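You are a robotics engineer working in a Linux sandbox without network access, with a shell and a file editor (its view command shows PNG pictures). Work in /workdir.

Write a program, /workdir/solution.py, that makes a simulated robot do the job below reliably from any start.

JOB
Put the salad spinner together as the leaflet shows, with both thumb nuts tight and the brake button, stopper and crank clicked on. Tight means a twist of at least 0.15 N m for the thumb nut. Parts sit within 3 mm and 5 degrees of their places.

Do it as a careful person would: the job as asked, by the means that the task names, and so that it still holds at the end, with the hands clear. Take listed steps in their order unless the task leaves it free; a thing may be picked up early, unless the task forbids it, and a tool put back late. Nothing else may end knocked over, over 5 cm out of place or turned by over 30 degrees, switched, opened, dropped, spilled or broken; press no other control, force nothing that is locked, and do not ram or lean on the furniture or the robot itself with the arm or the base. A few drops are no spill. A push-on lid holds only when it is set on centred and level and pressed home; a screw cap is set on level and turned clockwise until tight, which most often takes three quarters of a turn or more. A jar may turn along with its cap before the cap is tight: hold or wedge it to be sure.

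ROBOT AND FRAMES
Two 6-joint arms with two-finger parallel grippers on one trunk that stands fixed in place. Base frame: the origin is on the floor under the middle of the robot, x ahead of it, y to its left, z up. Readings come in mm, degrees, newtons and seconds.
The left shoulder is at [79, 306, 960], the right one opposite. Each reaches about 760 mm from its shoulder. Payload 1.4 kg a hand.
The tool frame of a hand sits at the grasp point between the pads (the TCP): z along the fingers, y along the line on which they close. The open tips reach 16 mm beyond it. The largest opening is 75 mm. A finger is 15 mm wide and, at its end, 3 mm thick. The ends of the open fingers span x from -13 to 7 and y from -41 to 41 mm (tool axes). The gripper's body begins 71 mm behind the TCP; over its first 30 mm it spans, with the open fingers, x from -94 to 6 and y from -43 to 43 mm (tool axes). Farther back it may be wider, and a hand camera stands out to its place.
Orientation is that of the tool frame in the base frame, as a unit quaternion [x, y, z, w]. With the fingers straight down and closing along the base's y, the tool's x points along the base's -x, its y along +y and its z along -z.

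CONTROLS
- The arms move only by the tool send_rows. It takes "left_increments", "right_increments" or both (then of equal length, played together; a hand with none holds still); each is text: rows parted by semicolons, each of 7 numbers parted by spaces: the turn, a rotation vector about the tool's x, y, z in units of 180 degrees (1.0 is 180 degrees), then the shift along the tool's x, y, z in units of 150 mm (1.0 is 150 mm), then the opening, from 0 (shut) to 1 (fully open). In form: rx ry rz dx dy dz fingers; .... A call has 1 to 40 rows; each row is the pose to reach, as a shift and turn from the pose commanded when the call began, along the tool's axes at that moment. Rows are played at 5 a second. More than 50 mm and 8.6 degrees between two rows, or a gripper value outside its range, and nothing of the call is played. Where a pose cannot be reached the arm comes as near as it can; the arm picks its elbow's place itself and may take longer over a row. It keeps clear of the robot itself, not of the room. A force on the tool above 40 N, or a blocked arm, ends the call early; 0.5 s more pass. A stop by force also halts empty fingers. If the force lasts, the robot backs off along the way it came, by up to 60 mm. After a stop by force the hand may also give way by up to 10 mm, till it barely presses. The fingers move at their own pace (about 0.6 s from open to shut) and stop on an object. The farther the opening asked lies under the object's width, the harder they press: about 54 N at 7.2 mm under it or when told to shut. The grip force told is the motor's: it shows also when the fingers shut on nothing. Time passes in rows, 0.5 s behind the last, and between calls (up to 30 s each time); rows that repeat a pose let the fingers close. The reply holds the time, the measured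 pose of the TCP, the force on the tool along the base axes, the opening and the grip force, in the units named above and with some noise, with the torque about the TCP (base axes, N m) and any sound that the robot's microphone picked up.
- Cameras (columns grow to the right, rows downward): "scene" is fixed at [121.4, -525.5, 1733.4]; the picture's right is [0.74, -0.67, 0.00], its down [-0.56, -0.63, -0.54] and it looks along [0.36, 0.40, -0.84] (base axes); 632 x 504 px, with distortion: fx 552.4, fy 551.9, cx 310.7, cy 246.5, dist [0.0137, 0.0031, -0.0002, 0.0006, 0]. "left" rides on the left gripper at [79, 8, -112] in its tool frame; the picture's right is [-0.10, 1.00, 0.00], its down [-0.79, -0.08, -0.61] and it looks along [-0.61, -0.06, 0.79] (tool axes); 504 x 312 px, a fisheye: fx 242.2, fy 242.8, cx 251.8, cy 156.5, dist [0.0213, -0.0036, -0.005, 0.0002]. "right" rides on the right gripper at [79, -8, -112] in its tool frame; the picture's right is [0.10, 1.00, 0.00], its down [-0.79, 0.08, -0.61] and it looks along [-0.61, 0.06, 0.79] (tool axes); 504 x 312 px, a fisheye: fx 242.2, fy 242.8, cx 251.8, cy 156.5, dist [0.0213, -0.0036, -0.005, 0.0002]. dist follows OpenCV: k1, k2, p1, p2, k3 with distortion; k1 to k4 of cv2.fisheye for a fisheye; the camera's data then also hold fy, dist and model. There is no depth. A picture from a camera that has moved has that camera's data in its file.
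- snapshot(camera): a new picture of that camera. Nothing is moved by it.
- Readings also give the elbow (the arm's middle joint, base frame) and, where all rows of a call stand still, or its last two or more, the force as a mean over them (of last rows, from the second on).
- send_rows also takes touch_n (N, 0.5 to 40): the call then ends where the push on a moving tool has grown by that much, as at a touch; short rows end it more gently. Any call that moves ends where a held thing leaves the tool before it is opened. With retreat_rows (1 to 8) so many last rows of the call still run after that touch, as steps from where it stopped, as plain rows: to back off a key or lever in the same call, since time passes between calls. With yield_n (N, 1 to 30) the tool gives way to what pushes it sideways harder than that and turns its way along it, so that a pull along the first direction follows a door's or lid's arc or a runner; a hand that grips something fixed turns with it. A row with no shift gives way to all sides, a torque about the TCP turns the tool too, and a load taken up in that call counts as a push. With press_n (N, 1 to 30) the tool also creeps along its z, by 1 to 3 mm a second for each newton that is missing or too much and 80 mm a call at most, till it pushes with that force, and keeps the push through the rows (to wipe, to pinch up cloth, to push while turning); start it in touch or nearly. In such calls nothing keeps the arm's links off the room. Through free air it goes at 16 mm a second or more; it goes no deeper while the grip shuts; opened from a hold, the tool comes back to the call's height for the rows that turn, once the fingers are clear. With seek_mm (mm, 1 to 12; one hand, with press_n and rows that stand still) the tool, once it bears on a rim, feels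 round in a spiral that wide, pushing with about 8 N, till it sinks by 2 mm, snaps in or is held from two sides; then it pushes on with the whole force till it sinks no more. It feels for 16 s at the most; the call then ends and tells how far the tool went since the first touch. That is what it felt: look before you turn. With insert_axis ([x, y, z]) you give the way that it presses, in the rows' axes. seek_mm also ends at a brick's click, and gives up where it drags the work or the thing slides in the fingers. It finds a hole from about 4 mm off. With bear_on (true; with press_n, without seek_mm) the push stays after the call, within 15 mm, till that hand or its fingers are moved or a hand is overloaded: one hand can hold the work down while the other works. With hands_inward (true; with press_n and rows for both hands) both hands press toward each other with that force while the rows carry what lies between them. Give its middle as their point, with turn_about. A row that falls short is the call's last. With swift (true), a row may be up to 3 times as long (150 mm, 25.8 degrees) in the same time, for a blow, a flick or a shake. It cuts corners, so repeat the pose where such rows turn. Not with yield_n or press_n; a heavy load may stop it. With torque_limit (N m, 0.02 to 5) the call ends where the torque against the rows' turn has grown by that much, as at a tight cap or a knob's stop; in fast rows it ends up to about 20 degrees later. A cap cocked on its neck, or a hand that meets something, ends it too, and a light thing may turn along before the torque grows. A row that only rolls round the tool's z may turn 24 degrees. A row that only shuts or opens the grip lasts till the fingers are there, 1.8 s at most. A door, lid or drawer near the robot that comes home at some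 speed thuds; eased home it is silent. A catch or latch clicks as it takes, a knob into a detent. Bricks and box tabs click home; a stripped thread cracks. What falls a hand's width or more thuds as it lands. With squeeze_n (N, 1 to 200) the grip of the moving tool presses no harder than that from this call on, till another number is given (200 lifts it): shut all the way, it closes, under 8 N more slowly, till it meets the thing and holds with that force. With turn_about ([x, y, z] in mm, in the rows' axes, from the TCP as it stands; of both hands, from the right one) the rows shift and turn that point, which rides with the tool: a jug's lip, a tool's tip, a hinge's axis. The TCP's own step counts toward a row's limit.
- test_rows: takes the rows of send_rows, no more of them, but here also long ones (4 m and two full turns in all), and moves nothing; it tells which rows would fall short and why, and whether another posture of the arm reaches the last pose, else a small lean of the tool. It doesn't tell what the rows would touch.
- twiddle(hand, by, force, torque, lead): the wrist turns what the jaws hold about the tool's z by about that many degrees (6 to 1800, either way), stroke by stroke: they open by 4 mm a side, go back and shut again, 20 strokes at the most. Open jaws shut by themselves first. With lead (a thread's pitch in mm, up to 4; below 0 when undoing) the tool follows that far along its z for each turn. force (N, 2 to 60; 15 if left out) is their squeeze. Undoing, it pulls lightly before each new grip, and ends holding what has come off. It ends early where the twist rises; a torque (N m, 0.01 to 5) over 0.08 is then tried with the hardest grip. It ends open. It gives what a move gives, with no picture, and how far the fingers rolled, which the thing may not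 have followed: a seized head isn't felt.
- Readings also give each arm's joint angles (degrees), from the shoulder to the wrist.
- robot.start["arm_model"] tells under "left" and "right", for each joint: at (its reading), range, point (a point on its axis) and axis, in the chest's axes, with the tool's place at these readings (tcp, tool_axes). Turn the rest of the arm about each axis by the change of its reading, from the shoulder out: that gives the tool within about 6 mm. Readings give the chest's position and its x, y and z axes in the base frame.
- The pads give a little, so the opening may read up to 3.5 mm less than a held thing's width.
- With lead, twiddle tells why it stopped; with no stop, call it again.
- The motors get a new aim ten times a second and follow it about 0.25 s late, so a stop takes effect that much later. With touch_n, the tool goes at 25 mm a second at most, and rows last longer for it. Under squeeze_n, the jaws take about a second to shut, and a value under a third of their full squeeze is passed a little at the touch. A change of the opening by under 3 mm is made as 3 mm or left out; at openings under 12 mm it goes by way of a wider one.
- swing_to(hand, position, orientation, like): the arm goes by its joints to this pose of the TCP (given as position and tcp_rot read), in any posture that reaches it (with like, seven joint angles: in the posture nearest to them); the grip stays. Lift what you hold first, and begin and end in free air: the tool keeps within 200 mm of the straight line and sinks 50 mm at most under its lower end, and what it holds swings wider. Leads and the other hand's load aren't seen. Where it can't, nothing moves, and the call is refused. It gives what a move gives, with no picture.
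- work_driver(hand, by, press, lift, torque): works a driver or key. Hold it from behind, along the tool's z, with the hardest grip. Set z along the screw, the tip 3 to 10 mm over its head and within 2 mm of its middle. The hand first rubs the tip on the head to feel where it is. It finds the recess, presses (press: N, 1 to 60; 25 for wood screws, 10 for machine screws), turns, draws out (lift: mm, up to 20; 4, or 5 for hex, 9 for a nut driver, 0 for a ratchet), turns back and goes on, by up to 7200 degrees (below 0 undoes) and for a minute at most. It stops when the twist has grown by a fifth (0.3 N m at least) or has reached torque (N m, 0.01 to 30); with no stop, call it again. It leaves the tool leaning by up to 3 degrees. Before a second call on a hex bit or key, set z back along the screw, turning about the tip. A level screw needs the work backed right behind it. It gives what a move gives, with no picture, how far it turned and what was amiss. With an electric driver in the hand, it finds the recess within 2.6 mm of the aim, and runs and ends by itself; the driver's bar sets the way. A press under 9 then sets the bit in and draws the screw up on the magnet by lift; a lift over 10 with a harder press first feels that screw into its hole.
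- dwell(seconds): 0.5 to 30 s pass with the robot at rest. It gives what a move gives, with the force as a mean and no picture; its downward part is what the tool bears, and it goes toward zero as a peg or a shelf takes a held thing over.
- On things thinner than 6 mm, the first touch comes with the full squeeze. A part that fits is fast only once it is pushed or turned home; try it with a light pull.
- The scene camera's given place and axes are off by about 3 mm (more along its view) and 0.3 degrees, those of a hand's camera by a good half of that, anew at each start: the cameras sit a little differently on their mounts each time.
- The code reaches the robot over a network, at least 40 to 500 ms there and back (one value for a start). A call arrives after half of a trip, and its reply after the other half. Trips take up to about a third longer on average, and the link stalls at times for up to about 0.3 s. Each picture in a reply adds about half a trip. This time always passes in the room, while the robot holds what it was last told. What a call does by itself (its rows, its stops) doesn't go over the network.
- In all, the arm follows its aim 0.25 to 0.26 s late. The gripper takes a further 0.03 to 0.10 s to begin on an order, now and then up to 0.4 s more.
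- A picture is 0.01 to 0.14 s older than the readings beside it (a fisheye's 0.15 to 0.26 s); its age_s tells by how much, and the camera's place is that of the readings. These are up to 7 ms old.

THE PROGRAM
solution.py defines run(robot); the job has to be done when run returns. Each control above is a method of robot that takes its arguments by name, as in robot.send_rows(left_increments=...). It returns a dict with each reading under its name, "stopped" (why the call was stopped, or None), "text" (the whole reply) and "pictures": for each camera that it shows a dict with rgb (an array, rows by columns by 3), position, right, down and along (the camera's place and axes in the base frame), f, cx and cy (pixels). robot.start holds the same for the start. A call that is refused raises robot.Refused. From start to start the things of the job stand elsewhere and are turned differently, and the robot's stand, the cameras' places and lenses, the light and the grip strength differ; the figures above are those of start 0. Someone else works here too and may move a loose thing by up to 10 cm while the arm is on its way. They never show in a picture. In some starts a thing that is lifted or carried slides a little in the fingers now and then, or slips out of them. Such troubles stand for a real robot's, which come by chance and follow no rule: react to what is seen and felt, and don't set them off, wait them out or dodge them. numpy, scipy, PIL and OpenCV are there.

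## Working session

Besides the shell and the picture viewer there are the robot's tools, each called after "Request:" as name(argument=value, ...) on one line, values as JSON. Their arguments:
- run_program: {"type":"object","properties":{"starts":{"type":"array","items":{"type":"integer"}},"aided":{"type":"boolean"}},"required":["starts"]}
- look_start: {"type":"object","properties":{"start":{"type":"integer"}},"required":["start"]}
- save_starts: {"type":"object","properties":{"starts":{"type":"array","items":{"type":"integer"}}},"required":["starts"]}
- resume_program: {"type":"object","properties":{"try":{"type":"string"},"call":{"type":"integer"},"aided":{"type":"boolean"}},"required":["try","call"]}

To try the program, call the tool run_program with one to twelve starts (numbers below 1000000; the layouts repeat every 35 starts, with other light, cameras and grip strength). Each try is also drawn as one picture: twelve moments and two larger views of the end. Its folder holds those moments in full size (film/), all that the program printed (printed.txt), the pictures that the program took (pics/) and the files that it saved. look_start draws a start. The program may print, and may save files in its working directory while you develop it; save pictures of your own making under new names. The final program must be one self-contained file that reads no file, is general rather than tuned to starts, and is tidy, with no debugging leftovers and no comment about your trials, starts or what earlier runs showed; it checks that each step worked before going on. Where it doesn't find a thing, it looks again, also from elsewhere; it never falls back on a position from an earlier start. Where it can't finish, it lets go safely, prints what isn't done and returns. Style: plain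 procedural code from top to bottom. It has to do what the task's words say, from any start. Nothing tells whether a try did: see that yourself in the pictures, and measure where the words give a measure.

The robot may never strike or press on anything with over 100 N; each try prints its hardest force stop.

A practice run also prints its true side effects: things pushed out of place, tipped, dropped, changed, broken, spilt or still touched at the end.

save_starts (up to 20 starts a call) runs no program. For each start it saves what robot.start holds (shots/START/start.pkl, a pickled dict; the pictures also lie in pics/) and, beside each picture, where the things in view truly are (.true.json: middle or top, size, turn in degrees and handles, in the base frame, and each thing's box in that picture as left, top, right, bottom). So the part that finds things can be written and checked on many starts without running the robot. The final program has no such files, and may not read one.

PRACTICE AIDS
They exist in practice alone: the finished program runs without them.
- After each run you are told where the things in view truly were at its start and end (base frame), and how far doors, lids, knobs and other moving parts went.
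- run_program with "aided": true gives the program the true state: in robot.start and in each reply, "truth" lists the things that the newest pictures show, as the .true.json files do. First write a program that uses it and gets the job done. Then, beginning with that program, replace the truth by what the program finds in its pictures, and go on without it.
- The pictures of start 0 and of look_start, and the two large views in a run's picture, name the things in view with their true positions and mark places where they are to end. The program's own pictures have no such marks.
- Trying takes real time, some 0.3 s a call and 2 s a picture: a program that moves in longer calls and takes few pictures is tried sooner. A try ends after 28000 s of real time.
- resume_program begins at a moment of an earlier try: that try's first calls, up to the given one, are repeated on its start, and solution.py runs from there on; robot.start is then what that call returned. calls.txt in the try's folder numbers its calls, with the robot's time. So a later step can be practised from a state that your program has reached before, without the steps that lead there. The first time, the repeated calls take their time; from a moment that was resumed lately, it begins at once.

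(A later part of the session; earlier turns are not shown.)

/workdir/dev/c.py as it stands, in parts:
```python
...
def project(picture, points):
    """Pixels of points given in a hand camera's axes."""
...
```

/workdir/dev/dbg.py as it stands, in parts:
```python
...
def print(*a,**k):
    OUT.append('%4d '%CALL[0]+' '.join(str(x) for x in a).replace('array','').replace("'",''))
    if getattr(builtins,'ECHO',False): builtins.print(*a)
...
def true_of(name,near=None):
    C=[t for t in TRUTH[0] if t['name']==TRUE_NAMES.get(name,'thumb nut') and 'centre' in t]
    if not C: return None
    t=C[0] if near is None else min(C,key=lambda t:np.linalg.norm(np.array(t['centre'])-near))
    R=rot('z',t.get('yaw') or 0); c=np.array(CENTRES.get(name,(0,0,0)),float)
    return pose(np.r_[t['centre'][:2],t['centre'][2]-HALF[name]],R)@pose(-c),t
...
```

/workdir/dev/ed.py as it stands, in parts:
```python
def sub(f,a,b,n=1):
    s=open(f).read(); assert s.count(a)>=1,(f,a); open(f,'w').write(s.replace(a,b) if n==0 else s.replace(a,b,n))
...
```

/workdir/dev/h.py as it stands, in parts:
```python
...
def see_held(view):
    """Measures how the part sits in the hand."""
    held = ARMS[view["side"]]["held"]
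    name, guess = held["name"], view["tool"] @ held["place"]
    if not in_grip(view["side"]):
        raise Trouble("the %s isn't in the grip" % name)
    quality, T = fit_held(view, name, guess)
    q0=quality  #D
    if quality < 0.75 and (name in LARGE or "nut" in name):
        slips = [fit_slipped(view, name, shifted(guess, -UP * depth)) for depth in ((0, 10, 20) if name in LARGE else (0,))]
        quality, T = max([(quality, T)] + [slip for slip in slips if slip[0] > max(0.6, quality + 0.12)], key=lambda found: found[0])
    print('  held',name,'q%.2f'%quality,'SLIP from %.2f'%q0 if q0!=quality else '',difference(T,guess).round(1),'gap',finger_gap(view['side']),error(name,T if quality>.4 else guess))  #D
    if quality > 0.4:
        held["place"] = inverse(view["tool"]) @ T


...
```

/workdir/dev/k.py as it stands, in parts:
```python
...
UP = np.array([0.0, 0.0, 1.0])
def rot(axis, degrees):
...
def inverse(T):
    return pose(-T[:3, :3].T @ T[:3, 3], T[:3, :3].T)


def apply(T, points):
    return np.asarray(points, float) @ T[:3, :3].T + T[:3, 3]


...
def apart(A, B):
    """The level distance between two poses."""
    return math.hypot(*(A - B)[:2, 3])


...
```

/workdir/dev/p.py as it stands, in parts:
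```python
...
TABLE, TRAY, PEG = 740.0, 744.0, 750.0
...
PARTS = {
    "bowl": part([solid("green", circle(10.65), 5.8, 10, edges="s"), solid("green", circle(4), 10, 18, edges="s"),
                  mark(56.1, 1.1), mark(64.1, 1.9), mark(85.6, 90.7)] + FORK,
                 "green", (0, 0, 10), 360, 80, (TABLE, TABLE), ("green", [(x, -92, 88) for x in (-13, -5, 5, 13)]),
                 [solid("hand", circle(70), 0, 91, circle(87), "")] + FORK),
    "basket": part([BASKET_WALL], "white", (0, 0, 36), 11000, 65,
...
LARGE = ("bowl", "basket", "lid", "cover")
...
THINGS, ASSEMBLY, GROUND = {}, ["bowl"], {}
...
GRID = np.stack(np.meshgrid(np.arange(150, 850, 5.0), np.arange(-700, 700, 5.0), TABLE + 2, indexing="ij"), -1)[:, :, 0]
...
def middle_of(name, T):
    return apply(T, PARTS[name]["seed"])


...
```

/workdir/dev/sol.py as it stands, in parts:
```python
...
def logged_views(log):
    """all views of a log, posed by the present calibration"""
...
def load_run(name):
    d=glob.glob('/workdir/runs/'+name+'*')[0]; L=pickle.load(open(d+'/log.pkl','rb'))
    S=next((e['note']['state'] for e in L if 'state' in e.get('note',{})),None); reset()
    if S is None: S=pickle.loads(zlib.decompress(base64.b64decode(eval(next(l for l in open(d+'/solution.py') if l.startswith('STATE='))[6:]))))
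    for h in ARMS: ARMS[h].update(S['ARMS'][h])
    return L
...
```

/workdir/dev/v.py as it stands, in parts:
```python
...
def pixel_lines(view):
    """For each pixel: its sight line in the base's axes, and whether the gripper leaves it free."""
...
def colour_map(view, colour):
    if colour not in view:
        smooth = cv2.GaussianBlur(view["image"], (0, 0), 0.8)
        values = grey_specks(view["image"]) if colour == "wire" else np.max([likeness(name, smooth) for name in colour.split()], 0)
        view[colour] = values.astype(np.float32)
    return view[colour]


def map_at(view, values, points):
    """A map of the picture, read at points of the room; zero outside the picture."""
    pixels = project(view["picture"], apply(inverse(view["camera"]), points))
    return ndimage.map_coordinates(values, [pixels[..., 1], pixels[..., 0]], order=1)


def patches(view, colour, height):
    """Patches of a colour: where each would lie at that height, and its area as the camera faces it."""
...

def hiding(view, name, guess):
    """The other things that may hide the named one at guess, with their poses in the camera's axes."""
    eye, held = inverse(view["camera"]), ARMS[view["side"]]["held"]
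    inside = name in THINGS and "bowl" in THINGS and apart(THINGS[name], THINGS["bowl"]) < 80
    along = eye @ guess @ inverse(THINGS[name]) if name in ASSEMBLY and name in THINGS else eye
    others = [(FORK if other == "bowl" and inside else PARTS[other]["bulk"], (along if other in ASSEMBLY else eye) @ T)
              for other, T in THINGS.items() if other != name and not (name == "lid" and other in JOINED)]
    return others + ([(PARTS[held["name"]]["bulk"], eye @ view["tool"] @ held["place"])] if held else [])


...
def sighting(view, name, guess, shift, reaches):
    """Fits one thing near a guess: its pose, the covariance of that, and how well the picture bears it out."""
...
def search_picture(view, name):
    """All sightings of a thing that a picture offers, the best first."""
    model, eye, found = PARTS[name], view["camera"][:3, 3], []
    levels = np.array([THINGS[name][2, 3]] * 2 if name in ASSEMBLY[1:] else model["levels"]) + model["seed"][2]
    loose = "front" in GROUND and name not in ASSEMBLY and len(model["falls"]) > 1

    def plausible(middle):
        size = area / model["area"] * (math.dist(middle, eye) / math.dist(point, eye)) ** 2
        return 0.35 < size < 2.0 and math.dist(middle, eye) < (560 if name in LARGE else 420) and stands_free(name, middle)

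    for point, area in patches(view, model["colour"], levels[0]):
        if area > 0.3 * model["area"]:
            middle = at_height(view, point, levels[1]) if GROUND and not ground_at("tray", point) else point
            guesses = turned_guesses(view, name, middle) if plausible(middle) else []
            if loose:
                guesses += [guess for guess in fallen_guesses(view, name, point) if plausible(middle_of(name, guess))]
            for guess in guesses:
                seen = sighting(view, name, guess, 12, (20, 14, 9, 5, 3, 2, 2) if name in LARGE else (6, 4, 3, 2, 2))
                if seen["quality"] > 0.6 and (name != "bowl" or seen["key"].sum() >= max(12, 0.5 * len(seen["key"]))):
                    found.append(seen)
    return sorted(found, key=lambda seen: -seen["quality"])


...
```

```bash
cd /workdir/dev; cat ed.py; cat pc.py; cat ov.py; cat sol.py; ls ../runs | tail -15; sed -n 1,60p ../runs/045_start241/out.txt | cut -c1-220
```

```text
def sub(f,a,b,n=1):
    s=open(f).read(); assert s.count(a)>=1,(f,a); open(f,'w').write(s.replace(a,b) if n==0 else s.replace(a,b,n))
def between(f,a,b,new):
    s=open(f).read(); i=s.index(a); j=s.index(b,i) if b else len(s); open(f,'w').write(s[:i]+new+s[j:])
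import sys,pickle,glob,cv2,numpy as np
d=glob.glob('/workdir/runs/'+sys.argv[1])[0]; L=pickle.load(open(d+'/log.pkl','rb')); I=[]; cols=int(sys.argv[3]) if len(sys.argv)>3 else 3
first=L[0].get('first',0)
for k in eval(sys.argv[2]):
    for n,p in L[k-first]['reply']['pictures'].items():
        im=cv2.resize(p['rgb'],(504,312))[::-1,::-1,::-1].copy(); cv2.putText(im,'%d %s'%(k,n),(2,12),0,.45,(0,255,255)); I.append(im)
while len(I)%cols: I.append(I[0]*0)
cv2.imwrite('/tmp/a.png',np.vstack([np.hstack(I[i:i+cols]) for i in range(0,len(I),cols)]))
"""ov.py RUN calls name [zoom] : crops of the snapshots at these calls, with the model drawn at the true pose (relative to the calibrated camera)"""
from sol import *
L=load_run(sys.argv[1]); f=L[0].get('first',0); calls=eval(sys.argv[2]); name=sys.argv[3]; z=float(sys.argv[4]) if len(sys.argv)>4 else 3; half=int(sys.argv[5]) if len(sys.argv)>5 else 55
V=[v for v in logged_views(L) if v['call']+f in calls]; I=[]
for v in V:
    TRUTH[0]=v['truth']; r=true_of(name,v['tool'][:3,3])
    c=project(v['picture'],apply(inverse(v['camera']),apply(r[0],PARTS[name]['seed']))) if r else np.array([252,146])
    x0=int(np.clip(c[0]-half,0,504-2*half)); y0=int(np.clip(c[1]-half,0,312-2*half))
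    im=cv2.resize(v['picture']['rgb'][y0:y0+2*half,x0:x0+2*half,::-1],None,fx=z,fy=z,interpolation=cv2.INTER_CUBIC)
    if r and len(sys.argv)>6:
        e=visible_edges(v['picture'],PARTS[name]['solids'],inverse(v['camera'])@r[0],v['hand'])
        for p in e['pixel']: cv2.circle(im,tuple(np.round((p-[x0,y0]+.5)*z-.5).astype(int)),1,(0,0,255),-1)
    im=im[::-1,::-1].copy(); cv2.putText(im,str(v['call']+f),(2,12),0,.45,(0,255,255)); I.append(im)
cols=4
while len(I)%cols: I.append(I[0]*0)
cv2.imwrite('/tmp/a.png',np.vstack([np.hstack(I[i:i+cols]) for i in range(0,len(I),cols)]))
import os,sys
D=os.path.dirname(os.path.abspath(__file__))
import glob
for f in ['k.py','c.py','s.py','f.py','p.py','m.py','v.py','g.py','h.py']+sorted(os.path.basename(x) for x in glob.glob(D+'/j*.py'))+['dbg.py']:
    exec(compile(open(D+'/'+f).read(),f,'exec'))
del print
for h in ('left','right'): ARMS[h]=new_arm({h+"_joint angles":[0]*7},h)
_s=open(D+'/lib.py').read(); exec(_s[_s.index('def draw'):_s.index('def rectify')])
builtins.REPLAY=True
class Replay:
    class Refused(Exception): pass
    def __init__(s,path,first=0):
        s.log=pickle.load(open(glob.glob('/workdir/runs/'+path)[0]+'/log.pkl','rb')); s.i=first; s.start=s.log[first]['reply']
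    def __getattr__(s,n):
        def f(**k):
            s.i+=1
            if s.i>=len(s.log) or s.log[s.i]['name']!=n: raise EOFError('replay diverged at %d: %s'%(s.i,n))
            return s.log[s.i]['reply']
        return f
def reset():
    THINGS.clear()
    for h in ('left','right'): ARMS[h]=new_arm({h+"_joint angles":[0]*7},h)
def logged_views(log):
    """all views of a log, posed by the present calibration"""
    V=[]; gap={}
    for i,e in enumerate(log):
        for h in ARMS: gap[h]=e['reply'].get(h+'_finger_gap',gap.get(h))
        if e['name']=='snapshot' and e['args']['camera']!='scene':
            h=e['args']['camera']; p=e['reply']['pictures'][h]
            V.append(pose_view(dict(picture=p,image=balanced(p['rgb']),side=h,joints=solve_joints(h,camera_pose(p)@inverse(MOUNT[h])),gap=gap[h],call=i,truth=e['reply'].get('truth'))))
    return V
def true_pose(robot,n):
    t=robot.truth[TRUE_NAMES[n]]; R=rot('z',t['yaw']); return pose(np.r_[t['centre'][:2],t['foot_top_z'][0]],R)@pose(-np.array(CENTRES.get(n,(0,0,0)),float))
def load_run(name):
    d=glob.glob('/workdir/runs/'+name+'*')[0]; L=pickle.load(open(d+'/log.pkl','rb'))
    S=next((e['note']['state'] for e in L if 'state' in e.get('note',{})),None); reset()
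    if S is None: S=pickle.loads(zlib.decompress(base64.b64decode(eval(next(l for l in open(d+'/solution.py') if l.startswith('STATE='))[6:]))))
    for h in ARMS: ARMS[h].update(S['ARMS'][h])
    return L
def truth_pose(view,n):
    t=min((t for t in view['truth'] if t['name']==TRUE_NAMES.get(n,'thumb nut')),key=lambda t:np.linalg.norm(t['centre']-view['tool'][:3,3]),default=None)
    return t and pose(np.r_[t['centre'][:2],t['foot_top_z'][0]],rot('z',t['yaw']))@pose(-np.array(CENTRES.get(n,(0,0,0)),float))
044_start229
044_start230
044_start231
045_start232
045_start233
045_start234
045_start235
045_start236
045_start237
045_start238
045_start239
045_start240
045_start241
045_start242
045_start243
  49 spells [(bowl, rrrrrrrlllllrl), (cover, llllllll), (lid, rrrrrrr)]
  49   candidate 2.39 [422. -34. 740.] E[-0.2 0.7 -0.0 y0 t0]
  49   candidate 1.07 [ 455. -182.  744.] E[33.5 -147.4 4.0 y0 t0]
  49   candidate 1.07 [ 510. -224.  744.] E[88.2 -189.3 4.0 y0 t0]
  49   candidate 0.90 [687. 217. 744.] E[264.6 251.7 4.0 y0 t0]
  49   candidate 0.83 [616. 279. 740.] E[194.2 313.6 -0.0 y0 t0]
  49   candidate 0.79 [457. 289. 744.] E[35.3 323.9 4.0 y0 t0]
  49   candidate 0.76 [341. -34. 744.] E[-81.4 1.0 4.0 y0 t0]
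  52   look spring right (q0.91, ([ 1.1, -0.5,  0. ,  0. ,  0. ,  0. ]), E[0.9 0.2 -0.0 y0 t0])
  54   look spring right (q0.91, ([-1.8,  2.5,  0. , -0. , -0. ,  0. ]), E[-0.9 2.7 -0.0 y0 t0])
  54 == table call 54 t 103.0
  84 trouble: the basket wasnt found
 116 trouble: the basket wasnt found
 148 trouble: the basket wasnt found
 180 trouble: the basket wasnt found
 189   look basket left (q0.58, ([-2.4, -3.9,  2.7,  0.3, -0.9, -0. ]), E[2.3 0.6 0.6 y89 t0])
 191   look basket left (q0.76, ([-0. ,  1.5, -1.9,  1.1, -0.2,  0. ]), E[2.3 2.1 -1.4 y89 t0])
 191 vs truth: lid [ 0.5 -0.2 -0.6] y0.1; bowl [0.4 0.5 0. ] y0.1; cover [0.3 0.6 0. ] y-0.3; drive gear [3.6 0.4 0. ]; idler gear [0.9 1.3 0. ]; pinion [2.2 1.2 0. ]; crank [-0.4  1.1  0. ] y-0.1; button [ 1.2 -1.2  0. 
 191 == parts call 191 t 324.5
 193   look bowl left (q0.83, ([ 2.4,  2.2,  0.3, -0.5, -0.1, -0.2]), E[2.7 2.6 0.8 y-0 t0])
 193 sites 336 now 526 best 152 [595.  47.] 76
 193 plan bowl left cost 51.6 grip [14.5  82.23 74.  ] q [-30.  49. -22. -36.  25.  94.] [-19.  53. -29. -50. -11.  -5.] tilt 26
 193   to [530.  20.] -15
 195   pick look bowl q0.78 [-1.9 -2.2 -0.8  0.1  0.2  0.4] E[0.8 0.4 -0.0 y0 t0]
 197   pick look bowl q0.76 [-0.8 -0.7  0.  -0.1  0.2 -0.2] E[0.1 -0.3 0.0 y-0 t0]
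 198     off [ 1.75 -0.08] [-5.6  0.4  0.2  0.2]
 199     off [0.04 0.07] [-7.4  0.4  0.7  0. ]
 201   lowered 2 [-0.2  0.8 -1.2  0.1  0.2  0.1] [-1.2, 0.3, -0.5]
 204   held bowl q0.28  [-0.9  1.4 -1.4 -0.4  0.2 -0.6] gap 3.3 E[1.0 3.4 -5.8 y2 t2]
 206   held bowl q0.28  [-1.   1.3 -1.6  0.3  0.8 -0.7] gap 3.3 E[1.1 0.3 -5.6 y3 t5]
 209     press 0 0.0 [-9.4  8.8 -1.2  1.6  1.2 -0. ] F [-1.9, 1.6, 0.3] 
 210     press 2 0.0 [-9.4  9.2 -1.8  1.6  1.2 -0.1] F [-1.1, 0.4, 1.5] 
 215   look bowl left (q0.81, ([-3.8,  0.9,  1.2, -0.6,  0.1, -4.2]), E[2.3 0.8 2.0 y-0 t0])
 215 sites 72 now 204 best 153 [517.  31.] -19
 215 plan bowl left cost 1.5 grip [-78.46  28.56  74.  ] q [-27.  35.   2. -51.   6.  75.] [-19.  47. -19. -42.  -4.  27.] tilt 13
 215   to [517.  31.] -60
 217   pick look bowl q0.71 [-0.4  0.1 -0.7 -0.4 -0.   0.2] E[1.9 0.9 1.3 y0 t0]
 219   pick look bowl q0.83 [-0.4 -0.5  0.  -0.4  0.   0.1] E[1.4 0.5 1.3 y0 t0]
 220     off [0.89 2.23] [-5.   0.3  0.4  0.2]
 221     off [-0.67 -0.64] [-5.  -0.4  0.8 -0.3]
 223   lowered 2 [ 0.6  1.2 -0.3  0.7 -0.2  0.3] [-0.6, 0.2, 0.1]
 226   held bowl q0.29  [-0.9 -1.   0.5 -0.3 -0.2 -0.9] gap 3.1 E[-5.9 -0.5 -3.6 y-3 t1]
 228   held bowl q0.26  [-0.9 -1.1  1.4 -0.5 -0.4 -0.2] gap 3.1 E[-5.7 1.8 -4.7 y-3 t4]
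 231     press 0 0.0 [-11.3  11.4  -3.3   2.1   1.5   0. ] F [-0.1, -0.3, 1.4] 
 232     press 2 0.0 [-9.  10.1 -3.5  1.8  1.2 -0. ] F [-0.4, 1.0, 2.5] 
 237   look bowl left (q0.86, ([ 7.2, -4.4,  0.5, -0.8,  0.2,  2.5]), E[0.7 0.2 2.4 y-0 t0])
 237 sites 72 now 149 best 149 [516.  38.] -59
 237 == bowl call 237 t 424.6
 239   look bowl left (q0.84, ([-0.2, -0.5, -0.6, -0.8,  0.2,  1.3]), E[0.5 -0.3 1.9 y-0 t0])
 241   look basket left (q0.63, ([-0.2, -1.9,  0.7,  0.7, -0.5, -0. ]), E[2.1 0.2 -0.6 y-0 t0])
 241 plan basket left cost 2.3 grip [ 0.  0. 55.] q [ 10.  50. -19. -57.   1.  -3.] [-32.  49. -19. -55.   6.   9.] tilt 24
 243   pick look basket q0.54 [-0.8  2.9 -1.5  0.3 -0.2 -0. ] E[1.3 3.1 -2.2 y-0 t0]
 245   pick look basket q0.66 [ 0.5 -0.7  0.1  0.2 -0.4 -0. ] E[1.8 2.4 -2.1 y-0 t0]
 246     off [0.29 0.65] [-7.7 -0.   0.5 -0. ]
 248   lowered 2 [-0.1 -0.8  1.2 -0.1  0.   0. ] [0.5, 0.4, 0.7]
 251   held basket q0.63  [ 0.2 -1.5 -0.2  0.2 -0.1 -0. ] gap 20.6 E[-0.1 2.1 -1.0 y-0 t3]
 253   held basket q0.55  [-0.5 -0.3 -0.5  0.5  0.2 -0. ] gap 20.6 E[1.4 4.9 1.6 y-0 t3]
 253   base bowl (q0.75, ([ 1.7,  2.4, -0.7, -0.5,  0.3,  1.4]), E[2.2 2.1 1.2 y0 t0])
 255   held basket q0.64  [ 0.1  0.1  0.1 -0.2 -0.1  0. ] gap 20.6 E[0.4 2.2 1.0 y-0 t1]
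 255   base bowl (q0.81, ([-1.4, -1.6,  0.4, -0.6,  0.1,  0.3]), E[0.8 0.6 1.6 y0 t0])
```

```bash
cd /workdir/dev; cat > t90.py <<'E'
from sol import *
L=load_run(sys.argv[1]); name=sys.argv[2]; last=int(sys.argv[3])
S=next(e['note']['state'] for e in L if 'state' in e.get('note',{}))
THINGS.update(S['THINGS']); GROUND.update(S['GROUND']); THINGS.pop(name,None)
out=[]
for v in logged_views(L):
    if v['call']>last: break
    TRUTH[0]=v['truth']; r=true_of(name)
    if not r: continue
    T=r[0]; c=project(v['picture'],apply(inverse(v['camera']),middle_of(name,T)))
    if not(20<c[0]<484 and 10<c[1]<260): continue
    s=sighting(v,name,T,6,(6,4,3,2,2))
    P=[(p.round(),round(a/PARTS[name]['area'],2)) for p,a in patches(v,PARTS[name]['colour'],TRAY+36) if a>0.1*PARTS[name]['area'] and math.dist(p[:2],T[:2,3])<120]
    f=search_picture(v,name)
    print(v['call'],v['side'],c.round(),'d%.0f'%np.linalg.norm(T[:3,3]-v['camera'][:3,3]),'q%.2f'%s['quality'],P,[round(x['quality'],2) for x in f])
    out.append(v['call'])
print(out)
E
python3 t90.py 045_start241 basket 191
```

```text
6 right [317. 215.] d698 q0.45 [] []
8 right [375. 137.] d601 q0.78 [(array([596., 441., 780.]), 1.35)] []
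10 right [379. 160.] d567 q0.73 [(array([564., 393., 780.]), 0.59)] [0.77]
12 right [464. 130.] d463 q0.74 [(array([579., 410., 780.]), 0.81)] [0.68]
14 right [284. 158.] d601 q0.36 [] []
16 right [371. 226.] d763 q0.00 [] []
25 left [311. 161.] d472 q0.78 [(array([650., 327., 780.]), 1.64)] []
33 left [467. 125.] d485 q0.64 [(array([602., 435., 780.]), 1.43)] []
39 left [402.  50.] d273 q0.33 [] []
41 left [336. 132.] d339 q0.54 [] []
43 left [396.  88.] d292 q0.58 [(array([620., 463., 780.]), 2.17)] []
46 right [389. 149.] d570 q0.71 [(array([588., 433., 780.]), 1.02)] []
52 right [435. 239.] d550 q0.67 [(array([524., 308., 780.]), 0.12)] []
57 left [295. 155.] d470 q0.77 [(array([633., 355., 780.]), 1.72)] []
63 left [322.  56.] d363 q0.59 [] []
65 left [339. 238.] d499 q0.70 [] []
69 left [214. 146.] d427 q0.61 [(array([647., 465., 780.]), 2.26)] []
72 right [453. 194.] d828 q0.65 [(array([587., 420., 780.]), 1.37)] []
74 right [335. 215.] d707 q0.00 [] []
76 right [391. 135.] d610 q0.73 [(array([602., 440., 780.]), 1.46)] []
80 right [471. 242.] d856 q0.62 [(array([584., 420., 780.]), 1.29)] []
89 left [299. 155.] d473 q0.85 [(array([630., 350., 780.]), 1.51)] []
91 left [480.  39.] d513 q0.78 [] []
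95 left [341.  52.] d371 q0.63 [] []
97 left [355. 232.] d501 q0.00 [] []
101 left [161. 141.] d442 q0.80 [] []
104 right [469. 186.] d836 q0.70 [(array([588., 419., 780.]), 1.34)] []
106 right [315. 218.] d699 q0.58 [] []
108 right [421. 133.] d632 q0.76 [(array([599., 437., 780.]), 1.46)] []
112 right [469. 243.] d855 q0.60 [(array([581., 423., 780.]), 1.3)] []
121 left [309. 156.] d473 q0.74 [(array([669., 321., 780.]), 2.16)] []
127 left [273.  64.] d357 q0.72 [(array([636., 362., 780.]), 3.9)] []
129 left [346. 235.] d500 q0.00 [] []
133 left [207. 147.] d429 q0.60 [(array([616., 464., 780.]), 1.58)] []
138 right [348. 212.] d711 q0.00 [] []
140 right [340. 139.] d582 q0.85 [(array([563., 430., 780.]), 0.77)] []
153 left [322. 150.] d475 q0.66 [] []
155 left [469.  46.] d504 q0.70 [] []
159 left [385.  44.] d385 q0.57 [(array([611., 319., 780.]), 5.07)] []
161 left [331. 239.] d498 q0.79 [] []
165 left [208. 144.] d430 q0.64 [(array([613., 462., 780.]), 1.56)] []
170 right [295. 219.] d694 q0.44 [(array([572., 364., 780.]), 0.3)] []
172 right [396. 135.] d612 q0.71 [(array([602., 440., 780.]), 1.48)] []
185 left [304. 155.] d472 q0.64 [(array([676., 334., 780.]), 2.47)] []
187 left [461.  52.] d496 q0.77 [(array([610., 393., 780.]), 1.49)] [0.7]
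189 left [258.  87.] d284 q0.61 [] []
191 left [262.  82.] d285 q0.79 [(array([619., 389., 780.]), 1.81)] []
[6, 8, 10, 12, 14, 16, 25, 33, 39, 41, 43, 46, 52, 57, 63, 65, 69, 72, 74, 76, 80, 89, 91, 95, 97, 101, 104, 106, 108, 112, 121, 127, 129, 133, 138, 140, 153, 155, 159, 161, 165, 170, 172, 185, 187, 189, 191]
```

```bash
cd /workdir/dev; cat > t91.py <<'E'
from sol import *
L=load_run(sys.argv[1]); calls=eval(sys.argv[2]); col=sys.argv[3]; I=[]
for v in logged_views(L):
    if v['call'] in calls:
        m=colour_map(v,col)
        a=v['picture']['rgb'][::-1,::-1,::-1].copy(); cv2.putText(a,str(v['call']),(2,12),0,.45,(0,255,255))
        I.append(np.hstack([a,np.dstack([(m[::-1,::-1]*255).astype(np.uint8)]*3)]))
cv2.imwrite('/tmp/a.png',np.vstack(I))
E
python3 t91.py 045_start241 "[25,41,127,191]" white
```

```text
(no output)
```

View /tmp/a.png

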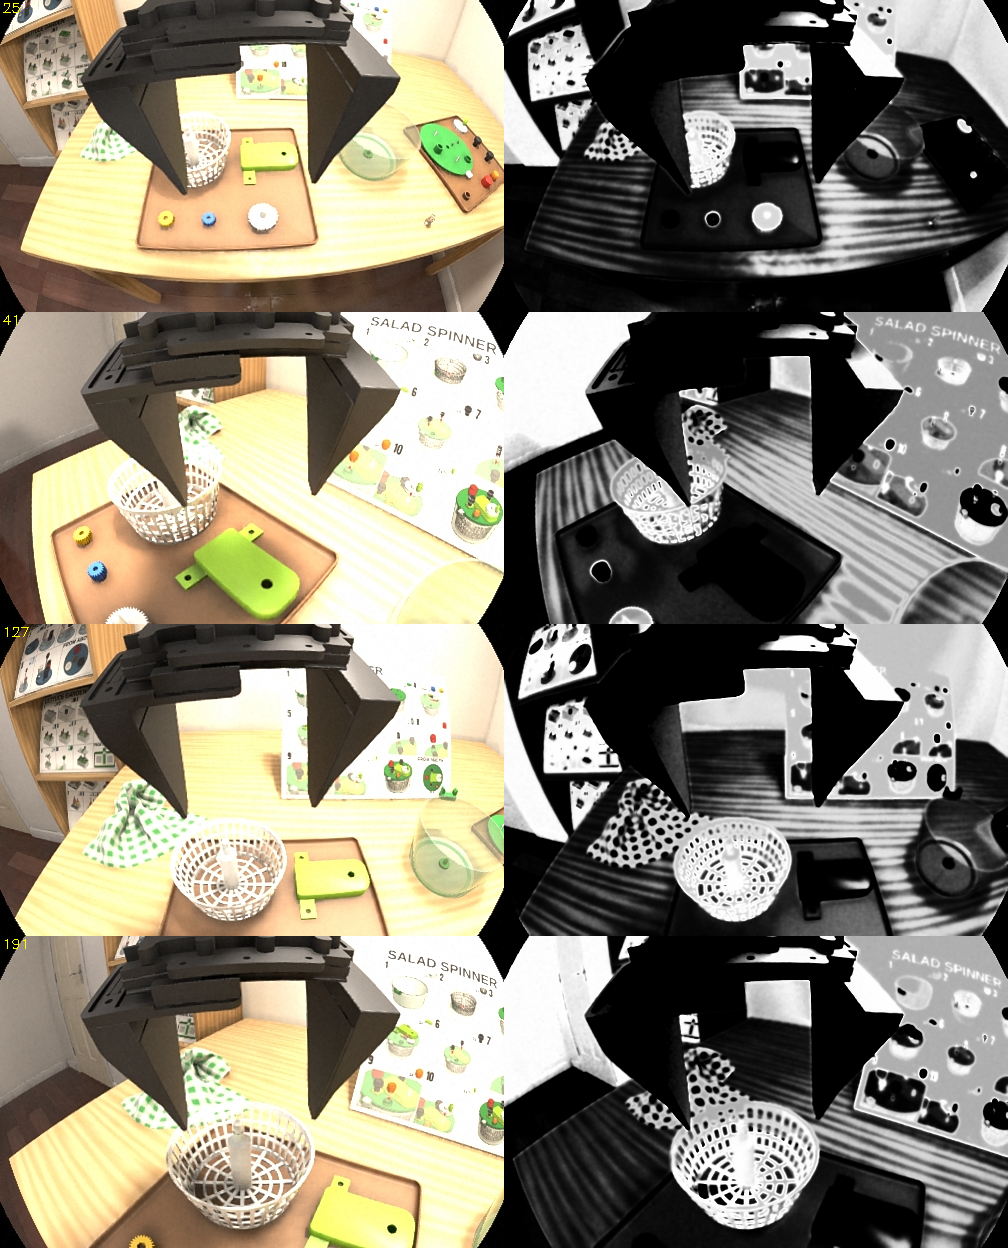

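```bash
cd /workdir/dev; mkdir -p old7; cp k.py c.py s.py f.py p.py m.py v.py g.py h.py j1.py j2.py old7/; cat > e80.py <<'E'
from ed import *
sub('v.py','''def hiding(view''','''def white_feet(view, height):
    """Where the basket's foot may be at that height if its white runs into the background: by where the white ends in front."""
    points = GRID[::2, ::2] * (1, 1, 0) + UP * height
    ways = (view["camera"][:3, 3] - points) * (1, 1, 0)
    ways = np.array([ways @ rot("z", turn) for turn in range(-75, 76, 15)]) / np.linalg.norm(ways, axis=2, keepdims=True)
    white = cv2.GaussianBlur(colour_map(view, "white"), (0, 0), 2)
    inside, outside = (np.mean([map_at(view, white, points + ways * radius) for radius in radii], (0, 1)) for radii in ((15, 35, 50), (70, 80)))
    scores = (inside - outside) * (map_at(view, pixel_lines(view)[1].astype(float), points + ways * 80).mean(0) > 0.7)
    peaks = (scores == ndimage.maximum_filter(scores, 9)) & (scores > 0.4)
    return points[peaks][np.argsort(-scores[peaks])[:3]]


def hiding(view''')
sub('v.py','''    for point, area in patches(view, model["colour"], levels[0]):
        if area''','''    spots = patches(view, model["colour"], levels[0])
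    if GROUND and name in LARGE and model["colour"] == "white":
        spots += [(foot + UP * 36, model["area"]) for foot in white_feet(view, levels[0] - 36)]
    for point, area in spots:
        if area''')
sub('h.py','''    if quality < 0.75 and (name in LARGE or "nut" in name):''','''    if quality < 0.75 and (name in LARGE[1:] or "nut" in name):''')
E
python3 e80.py; cat > t90.py <<'E'
from sol import *
import time
for run in sys.argv[1].split(','):
  L=load_run(run); name='basket'; last=int(sys.argv[2])
  S=next(e['note']['state'] for e in L if 'state' in e.get('note',{}))
  THINGS.update(S['THINGS']); GROUND.update(S['GROUND']); THINGS.pop(name,None); T=None
  good=bad=n=0
  for v in logged_views(L):
    if v['call']>last: break
    TRUTH[0]=v['truth']; r=true_of(name)
    if r: T=r[0]
    if T is None: continue
    t0=time.time(); F=white_feet(v,TRAY); t1=time.time()-t0
    f=search_picture(v,name); n+=1
    g=[x for x in f if apart(x['pose'],T)<15]; b=[x for x in f if apart(x['pose'],T)>=15]; good+=bool(g); bad+=bool(b)
    if len(sys.argv)>3 or b: print(v['call'],v['side'],'%.2fs'%t1,[(p-T[:3,3])[:2].round() for p in F],[(round(x['quality'],2),round(apart(x['pose'],T))) for x in f])
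  print(run,'views',n,'good',good,'bad',bad)
E
python3 t90.py 045_start241 191 1
```

```text
4 right 0.10s [array([-13.,   1.]), array([ 137., -729.]), array([ -223., -1099.])] []
6 right 0.09s [array([ 137., -749.]), array([ 247., -489.])] []
8 right 0.07s [array([ 7., 11.]), array([ 237., -449.]), array([ 257., -379.])] []
10 right 0.07s [array([-3., 21.]), array([ 237., -439.]), array([ 247., -119.])] [(0.77, 15)]
12 right 0.07s [array([ 7., 21.]), array([ 127., -769.]), array([  257., -1079.])] [(0.69, 13), (0.68, 10)]
14 right 0.07s [array([ 247., -439.]), array([ 257., -329.])] []
16 right 0.07s [array([ 247., -309.]), array([-123.,  -59.]), array([ 137., -719.])] []
18 right 0.06s [array([ 237., -449.]), array([ 137., -739.]), array([ 237., -289.])] []
20 right 0.07s [array([ 227., -439.]), array([ 257., -349.]), array([  -73., -1099.])] []
22 right 0.07s [array([ 247., -479.]), array([ 127., -759.]), array([27., 11.])] []
25 left 0.08s [array([-3.,  1.]), array([-163., -259.]), array([ 117., -769.])] [(0.75, 3)]
27 left 0.07s [array([ 7., -9.]), array([-383., -579.]), array([-323., -579.])] [(0.65, 7)]
29 left 0.07s [array([ 257., -319.]), array([-273., -989.]), array([ 127., -779.])] []
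31 left 0.07s [array([  37., -369.]), array([ 137., -129.])] []
33 left 0.07s [array([-3.,  1.]), array([ 127., -769.]), array([137., -79.])] [(0.68, 4)]
35 left 0.08s [] []
37 left 0.07s [array([-273., -339.]), array([-333., -349.]), array([  97., -249.])] []
39 left 0.07s [array([37.,  1.])] []
41 left 0.07s [array([-3.,  1.])] []
43 left 0.07s [array([7., 1.]), array([ -43., -259.]), array([ 117., -769.])] [(0.61, 5)]
46 right 0.07s [array([-3., 21.]), array([ 237., -449.]), array([-113.,  -69.])] []
49 left 0.07s [array([   7., -359.])] []
52 right 0.07s [array([ 7., 21.]), array([ 137., -769.]), array([-103.,  -59.])] []
54 right 0.07s [array([ 237., -439.])] []
57 left 0.07s [array([7., 1.]), array([-173., -119.]), array([  247., -1099.])] [(0.83, 3)]
59 left 0.07s [array([-383., -599.]), array([-163., -349.]), array([  57., -359.])] []
61 left 0.07s [array([ 257., -359.]), array([ 127., -779.]), array([ 127., -229.])] []
63 left 0.07s [array([ 7., 11.]), array([ 117., -769.])] [(0.61, 4)]
65 left 0.08s [array([-393., -469.]), array([ -93., -129.]), array([ 107., -779.])] []
67 left 0.07s [array([ -3., -19.]), array([-163., -259.]), array([-423., -309.])] [(0.75, 5)]
69 left 0.07s [array([7., 1.]), array([ -93., -149.]), array([  57., -259.])] []
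72 right 0.08s [array([-13.,   1.]), array([ 237., -449.]), array([-113.,  -89.])] []
74 right 0.07s [array([ 137., -749.]), array([ 247., -249.])] []
76 right 0.07s [array([ 7., 11.]), array([ 237., -449.]), array([ 257., -369.])] []
78 right 0.07s [array([ 237., -449.]), array([ 247., -329.]), array([ 137., -739.])] []
80 right 0.08s [array([-13.,   1.]), array([-353., -929.]), array([-113.,  -89.])] []
82 right 0.08s [array([ 137., -739.])] []
84 right 0.07s [array([ 127., -729.]), array([ 237., -479.]), array([  -83., -1099.])] []
89 left 0.08s [array([ 7., -9.]), array([ 117., -769.]), array([-173., -119.])] [(0.85, 5)]
91 left 0.07s [array([17.,  1.]), array([-363., -569.]), array([-313., -569.])] [(0.81, 8)]
93 left 0.07s [array([ 137., -769.]), array([ 257., -339.]), array([ 137., -219.])] []
95 left 0.07s [array([17., -9.]), array([  247., -1099.]), array([ 117., -769.])] [(0.61, 3)]
97 left 0.08s [array([-383., -469.]), array([-183., -119.]), array([-413., -199.])] []
99 left 0.07s [array([-3.,  1.]), array([-173., -239.]), array([-413., -299.])] [(0.74, 8)]
101 left 0.08s [array([7., 1.]), array([ -93., -149.]), array([ 247., -319.])] [(0.79, 5)]
104 right 0.07s [array([-13.,   1.]), array([-113.,  -89.])] []
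106 right 0.07s [array([ 137., -749.]), array([ 247., -489.])] []
108 right 0.07s [array([-3., 11.]), array([ 237., -449.]), array([ 257., -359.])] []
110 right 0.07s [array([ 237., -449.]), array([ 247., -329.]), array([ 137., -729.])] []
112 right 0.08s [array([-13.,   1.]), array([-353., -939.]), array([-123.,  -79.])] []
114 right 0.07s [array([ 137., -749.])] []
116 right 0.07s [array([ 227., -449.]), array([ 227., -339.]), array([ 117., -709.])] []
121 left 0.08s [array([7., 1.]), array([-163., -269.]), array([-183., -129.])] [(0.76, 4)]
123 left 0.07s [array([-383., -589.]), array([-163., -339.]), array([ 137., -779.])] []
125 left 0.07s [array([ 257., -319.])] []
127 left 0.07s [array([7., 1.]), array([ 247., -339.])] [(0.72, 3)]
129 left 0.08s [array([-393., -469.]), array([-183., -109.]), array([-413., -189.])] []
131 left 0.07s [array([ 7., 11.]), array([-173., -239.]), array([-93., -99.])] [(0.68, 12)]
133 left 0.07s [array([7., 1.]), array([ -93., -149.]), array([ 137., -169.])] [(0.62, 0)]
136 right 0.07s [array([ -263., -1079.]), array([ 137., -729.]), array([ -3., -19.])] []
138 right 0.07s [array([ 137., -749.]), array([ 247., -249.])] []
140 right 0.07s [array([-3., 11.]), array([ 237., -439.]), array([ 247., -259.])] []
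142 right 0.07s [array([ 237., -449.]), array([ 247., -329.]), array([ 137., -729.])] []
144 right 0.07s [array([-13.,   1.]), array([-323., -919.]), array([ -323., -1009.])] []
146 right 0.07s [array([ 237., -449.])] []
148 right 0.08s [array([ 227., -449.]), array([ 227., -339.])] []
153 left 0.07s [array([7., 1.]), array([-303., -469.]), array([-163., -259.])] [(0.64, 2)]
155 left 0.07s [array([7., 1.]), array([-313., -559.]), array([  47., -389.])] [(0.68, 6)]
157 left 0.07s [array([ 257., -319.]), array([ 137., -769.])] []
159 left 0.07s [array([   97., -1099.]), array([27., -9.]), array([ 127., -769.])] []
161 left 0.08s [array([-383., -459.]), array([ -93., -129.]), array([ 127., -759.])] []
163 left 0.07s [array([-163., -299.]), array([-433., -319.]), array([-93., -99.])] []
165 left 0.07s [array([7., 1.]), array([ -93., -149.]), array([  47., -259.])] [(0.68, 2)]
168 right 0.07s [array([-13.,   1.]), array([ 137., -739.]), array([-113.,  -89.])] []
170 right 0.08s [array([ 237., -449.]), array([ 137., -749.]), array([17., -9.])] []
172 right 0.07s [array([-3., 11.]), array([ 237., -449.]), array([ 257., -369.])] []
174 right 0.07s [array([7., 1.]), array([ 137., -739.])] []
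176 right 0.07s [array([-373., -899.]), array([-113.,  -89.]), array([-3., -9.])] []
178 right 0.07s [array([ 237., -449.])] []
180 right 0.07s [array([ 237., -459.]), array([ 237., -339.])] []
185 left 0.07s [array([7., 1.]), array([-163., -259.]), array([-183., -129.])] [(0.63, 4)]
187 left 0.07s [array([ 7., 11.]), array([-123., -269.]), array([-353., -559.])] [(0.73, 6), (0.7, 6)]
189 left 0.07s [array([7., 1.]), array([  97., -259.]), array([ -93., -459.])] []
191 left 0.07s [array([-3.,  1.]), array([ 247., -339.])] [(0.77, 3)]
045_start241 views 84 good 23 bad 1
```

```bash
cd /workdir/runs; for d in 040_start* 041_start* 045_start*; do echo -n "$d: "; grep -E "look basket|held basket|check basket" $d/out.txt | grep -oE "(look|held|check) basket( left| right)? \(?(q[0-9.]+|None)" | sed -E 's/ basket( left| right)? \(?q?/:/; s/look/L/; s/held/H/; s/check/C/' | tr '\n' ' '; echo -n " | "; sed -n '/== basket/,/== lid/p' $d/out.txt | grep -oE "(look|base) bowl( left| right)? \(?(q[0-9.]+|None)" | sed -E 's/.*(q|None)//' | tr '\n' ' '; echo; done
```

```text
040_start42: L:0.91 L:0.88 L:0.91 H:0.87 H:0.61 H:0.70 C:0.85  | 0.88 0.88 
040_start45: L:0.83 L:0.86 L:0.85 H:0.66 H:0.71 H:0.74 C:0.86  | 0.84 0.73 0.85 0.81 0.73 
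040_start49: L:0.84 L:0.85 L:0.85 H:0.85 H:0.77 H:0.81 C:0.84  | 0.87 0.84 
040_start54: L:0.86 L:0.86 L:0.77 H:0.55 H:0.53 H:0.42 C:0.77  | 0.71 0.74 
040_start62: L:0.89 L:0.84 L:0.88 H:0.80 H:0.86 H:0.88 C:0.86  | 0.87 0.75 
040_start63: L:0.86 L:0.86 L:0.83 H:0.75 H:0.72 H:0.69 C:0.79  | 0.83 0.76 
040_start64: L:0.91 L:0.91 L:0.88 H:0.87 H:0.78 H:0.75 C:0.89  | 0.80 0.79 
040_start69: L:0.86 L:0.83 L:0.85 H:0.80 H:0.71 H:0.78 C:0.78  | 0.81 0.89 
040_start71: L:0.87 L:0.91 L:0.85 H:0.84 H:0.64 H:0.70 C:0.72  | 0.85 0.85 
040_start72: L:0.84 L:0.91 L:0.85 H:0.82 H:0.76 H:0.81 C:0.88  | 0.85 0.72 
040_start74: L:0.91 L:0.91 L:0.86 H:0.87 H:0.64 H:0.65 C:0.84  | 0.87 0.77 
040_start76: L:0.89 L:0.86 L:0.86 H:0.81 H:0.83 H:0.83 C:0.80  | 0.83 0.75 
041_start108: L:0.89 L:0.91 L:0.86 H:0.85 H:0.71 H:0.84 C:0.89  | 0.84 0.93 
041_start110: L:0.90 L:0.91 L:0.88 H:0.83 H:0.91 H:0.91 C:0.83  | 0.79 0.89 
041_start117: L:0.85 L:0.83 L:0.83 H:0.80 H:0.58 H:0.63 C:0.81  | 0.76 0.79 
041_start120: L:0.88 L:0.86 L:0.83 H:0.85 H:0.71 H:0.86 C:0.82  | 0.70 0.81 
041_start121: L:0.88 L:0.82 L:0.84 H:0.86 H:0.63 H:0.69 C:0.63  | 0.82 0.73 
041_start122: L:0.88 L:0.86 L:0.86 H:0.89 H:0.84 H:0.76 C:0.90  | 0.93 0.92 
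041_start125: L:0.84 L:0.91 L:0.86 H:0.80 H:0.64 H:0.52 C:0.77  | 0.72 0.69 
041_start126: L:0.80 L:0.82 L:0.83 H:0.74 H:0.71 H:0.74 C:0.72  | 0.83 0.87 
041_start128: L:0.90 L:0.91 L:0.91 H:0.86 H:0.73 H:0.90 C:0.82  | 0.88 0.79 
041_start129: L:0.89 L:0.87 L:0.79 H:0.83 H:0.83 H:0.74 C:0.77  | 0.81 0.90 
041_start130: L:0.79 L:0.77 L:0.80 H:0.76 H:0.69 H:0.71 C:0.65  | 0.82 0.84 
041_start131: L:0.91 L:0.91 L:0.91 H:0.87 H:0.62 H:0.89 C:0.79  | 0.84 0.93 
045_start232: L:0.86 L:0.84 L:0.84 H:0.71 H:0.79 H:0.63 C:0.87  | 0.87 0.90 
045_start233: L:0.82 L:0.90 L:0.86 H:0.90 H:0.67 H:0.73 C:0.37 C:0.56  | 0.69 0.76 
045_start234: L:0.89 L:0.90 L:0.89 H:0.87 H:0.59 H:0.87 C:0.85  | 0.87 0.82 
045_start235: L:0.88 L:0.90 L:0.90 H:0.86 H:0.78 H:0.76 C:0.81  | 0.92 0.74 
045_start236: L:0.85 L:0.90 L:0.86 H:0.84 H:0.52 H:0.64 C:0.33 C:0.23 C:0.43  | 0.65 0.63 0.82 0.81 0.67 0.68 0.56 
045_start237: L:None L:None L:0.86 L:0.90 L:0.84 L:0.86 H:0.78 H:0.61 H:0.64 C:0.79  | 0.67 0.76 
045_start238: L:0.90 L:0.91 L:0.87 H:0.84 H:0.84 H:0.74 C:0.76  | 0.84 0.63 
045_start239: L:0.91 L:0.91 L:0.88 H:0.88 H:0.67 H:0.74 C:0.62  | 0.69 0.76 
045_start240: L:0.89 L:0.91 L:0.90 H:0.87 H:0.62 H:0.87 C:0.78  | 0.88 0.75 
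045_start241: L:0.58 L:0.76 L:0.63 L:0.54 L:0.66 H:0.63 H:0.55 H:0.64 C:0.55  | 0.77 0.75 
045_start242: L:0.86 L:0.85 L:0.83 H:0.80 H:0.69 H:0.69 C:0.69  | 0.71 0.79 
045_start243: L:0.90 L:0.87 L:0.87 H:0.79 H:0.65 H:0.90 C:0.77  | 0.75 0.90 
```

```bash
cd /workdir/runs; grep -n -B14 -A12 "isnt on its stud" 045_start241/out.txt | cut -c1-200
```

```text
350- 640     arrive [ 2.3 -2.6  4.2]
351- 641     arrive [ -5.7   3.3 -14.9]
352- 642     arrive [ 5.4 -1.5  4.3]
353- 644     turn 25 M [-0.16, -0.09, 0.05] F [1.2, -1.8, 11.3] lag 1.5
354- 645     turn 50 M [-0.17, -0.01, 0.05] F [1.7, -1.3, 11.4] lag 1.2
355- 646     turn 75 M [-0.16, 0.12, 0.07] F [-1.0, 0.4, 11.9] lag 1.4
356- 647     turn 100 M [-0.15, 0.25, 0.04] F [-1.7, 1.2, 11.9] lag 1.4
357- 648     turn 125 M [-0.02, 0.38, 0.07] F [-0.2, 0.0, 11.6] lag 1.5
358- 652   base lid (q0.77, ([ 0.5, -2.4,  0.5, -0. ,  0.5, -0.8]), E[0.4 -0.5 -0.5 y-1 t0])
359- 652   stroke left tilt 26 130 R[0.4 0.2 -5.0 y-146 t0]
360- 653     arrive [-1.1  0.2 -7.3]
361- 654     arrive [ 5.3 -1.6  8.2]
362- 655     arrive [-5.6  2.5 -7.2]
363- 656     arrive [ 1.4 -1.2  5.4]
364: 657 trouble: the first nut isnt on its stud
365- 662   look lid left (q0.87, ([ 2.5,  2.2,  1.8, -0.7, -0.3, -0.9]), E[0.8 0.8 1.0 y-1 t0])
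366- 664   base lid (q0.78, ([ 0.4,  0.7, -0.9, -0.1,  0.5,  0.3]), E[1.2 1.5 0.1 y-0 t0])
367- 664   stroke left tilt 26 120 R[0.3 -0.6 -5.0 y-149 t0]
368- 666     arrive [-3.2  1.6 -5.3]
369- 667     arrive [ 1.4 -2.5  8.3]
370- 668     arrive [-1.   2.1 -4.7]
371- 669     arrive [ 3.  -0.6 13.8]
372- 670     arrive [ 2.8 -0.6  1.8]
373- 672     turn 25 M [-0.16, -0.16, 0.03] F [1.4, -0.9, 12.5] lag 1.4
374- 673     turn 50 M [-0.06, 0.0, 0.03] F [-0.4, -1.1, 12.2] lag 1.2
375- 674     turn 75 M [-0.15, 0.03, 0.05] F [-2.3, 1.7, 12.5] lag 1.5
376- 675     turn 100 M [0.0, 0.12, 0.03] F [-1.8, -0.1, 13.6] lag 1.4
--
769-1197     off [1.16 0.85] [-5.4 -0.2  0.   0. ]
770-1200   lowered 3 [-0.  -0.4 -4.1 -0.1  0.5 -0.1] [-0.3, -0.1, -0.2]
771-1201     press 0 4.0 [ 1.3  1.   2.5 -0.1  0.1  0. ] F [0.5, 0.7, 0.7] 
772-1202     press 0 2.5 [ 0.9  1.8  0.7  0.  -0.2 -0. ] F [1.5, 0.8, 0.3] 
773-1203     press 0 0.7 [ 1.   1.   1.2  0.1 -0.2 -0.2] F [0.5, -0.6, -1.2] 
774-1204     press 2 1.2 [ 0.4 -0.4  0.1 -0.  -0.1 -0.1] F [-0.9, 0.6, 2.0] 
775-1205     press 4 0.0 [-0.6  0.  -0.4  0.  -0.   0.1] F [1.8, 1.6, 3.6] 
776-1205   insert crank try 0 0 0 height -0.4
777-1206     press 8.0 0.0 [-2.6 -0.8 -1.6 -0.1  0.3 -0.1] F [0.3, -0.5, 4.8] 
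778-1207     press 12.0 0.0 [-4.   0.5 -3.2 -0.2  0.6  0. ] F [0.8, -0.5, 10.7] 
779-1208   !! None snap
780-1208     press 13.686467198599132 0.0 [-3.2 -1.9 -5.1 -0.1  0.4 -0.3] F [-1.8, -1.8, 14.2] snap
781-1209     press 0 0.0 [-0.  -0.6 -0.8  0.1 -0.4 -0.3] F [-0.8, -1.7, 0.5] snap
782-1212 == crank call 1212 t 2941.3
783:1216 all done; troubles: [  84 trouble: the basket wasnt found,  116 trouble: the basket wasnt found,  148 trouble: the basket wasnt found,  180 trouble: the basket wasnt found,  657 trouble: the 
```

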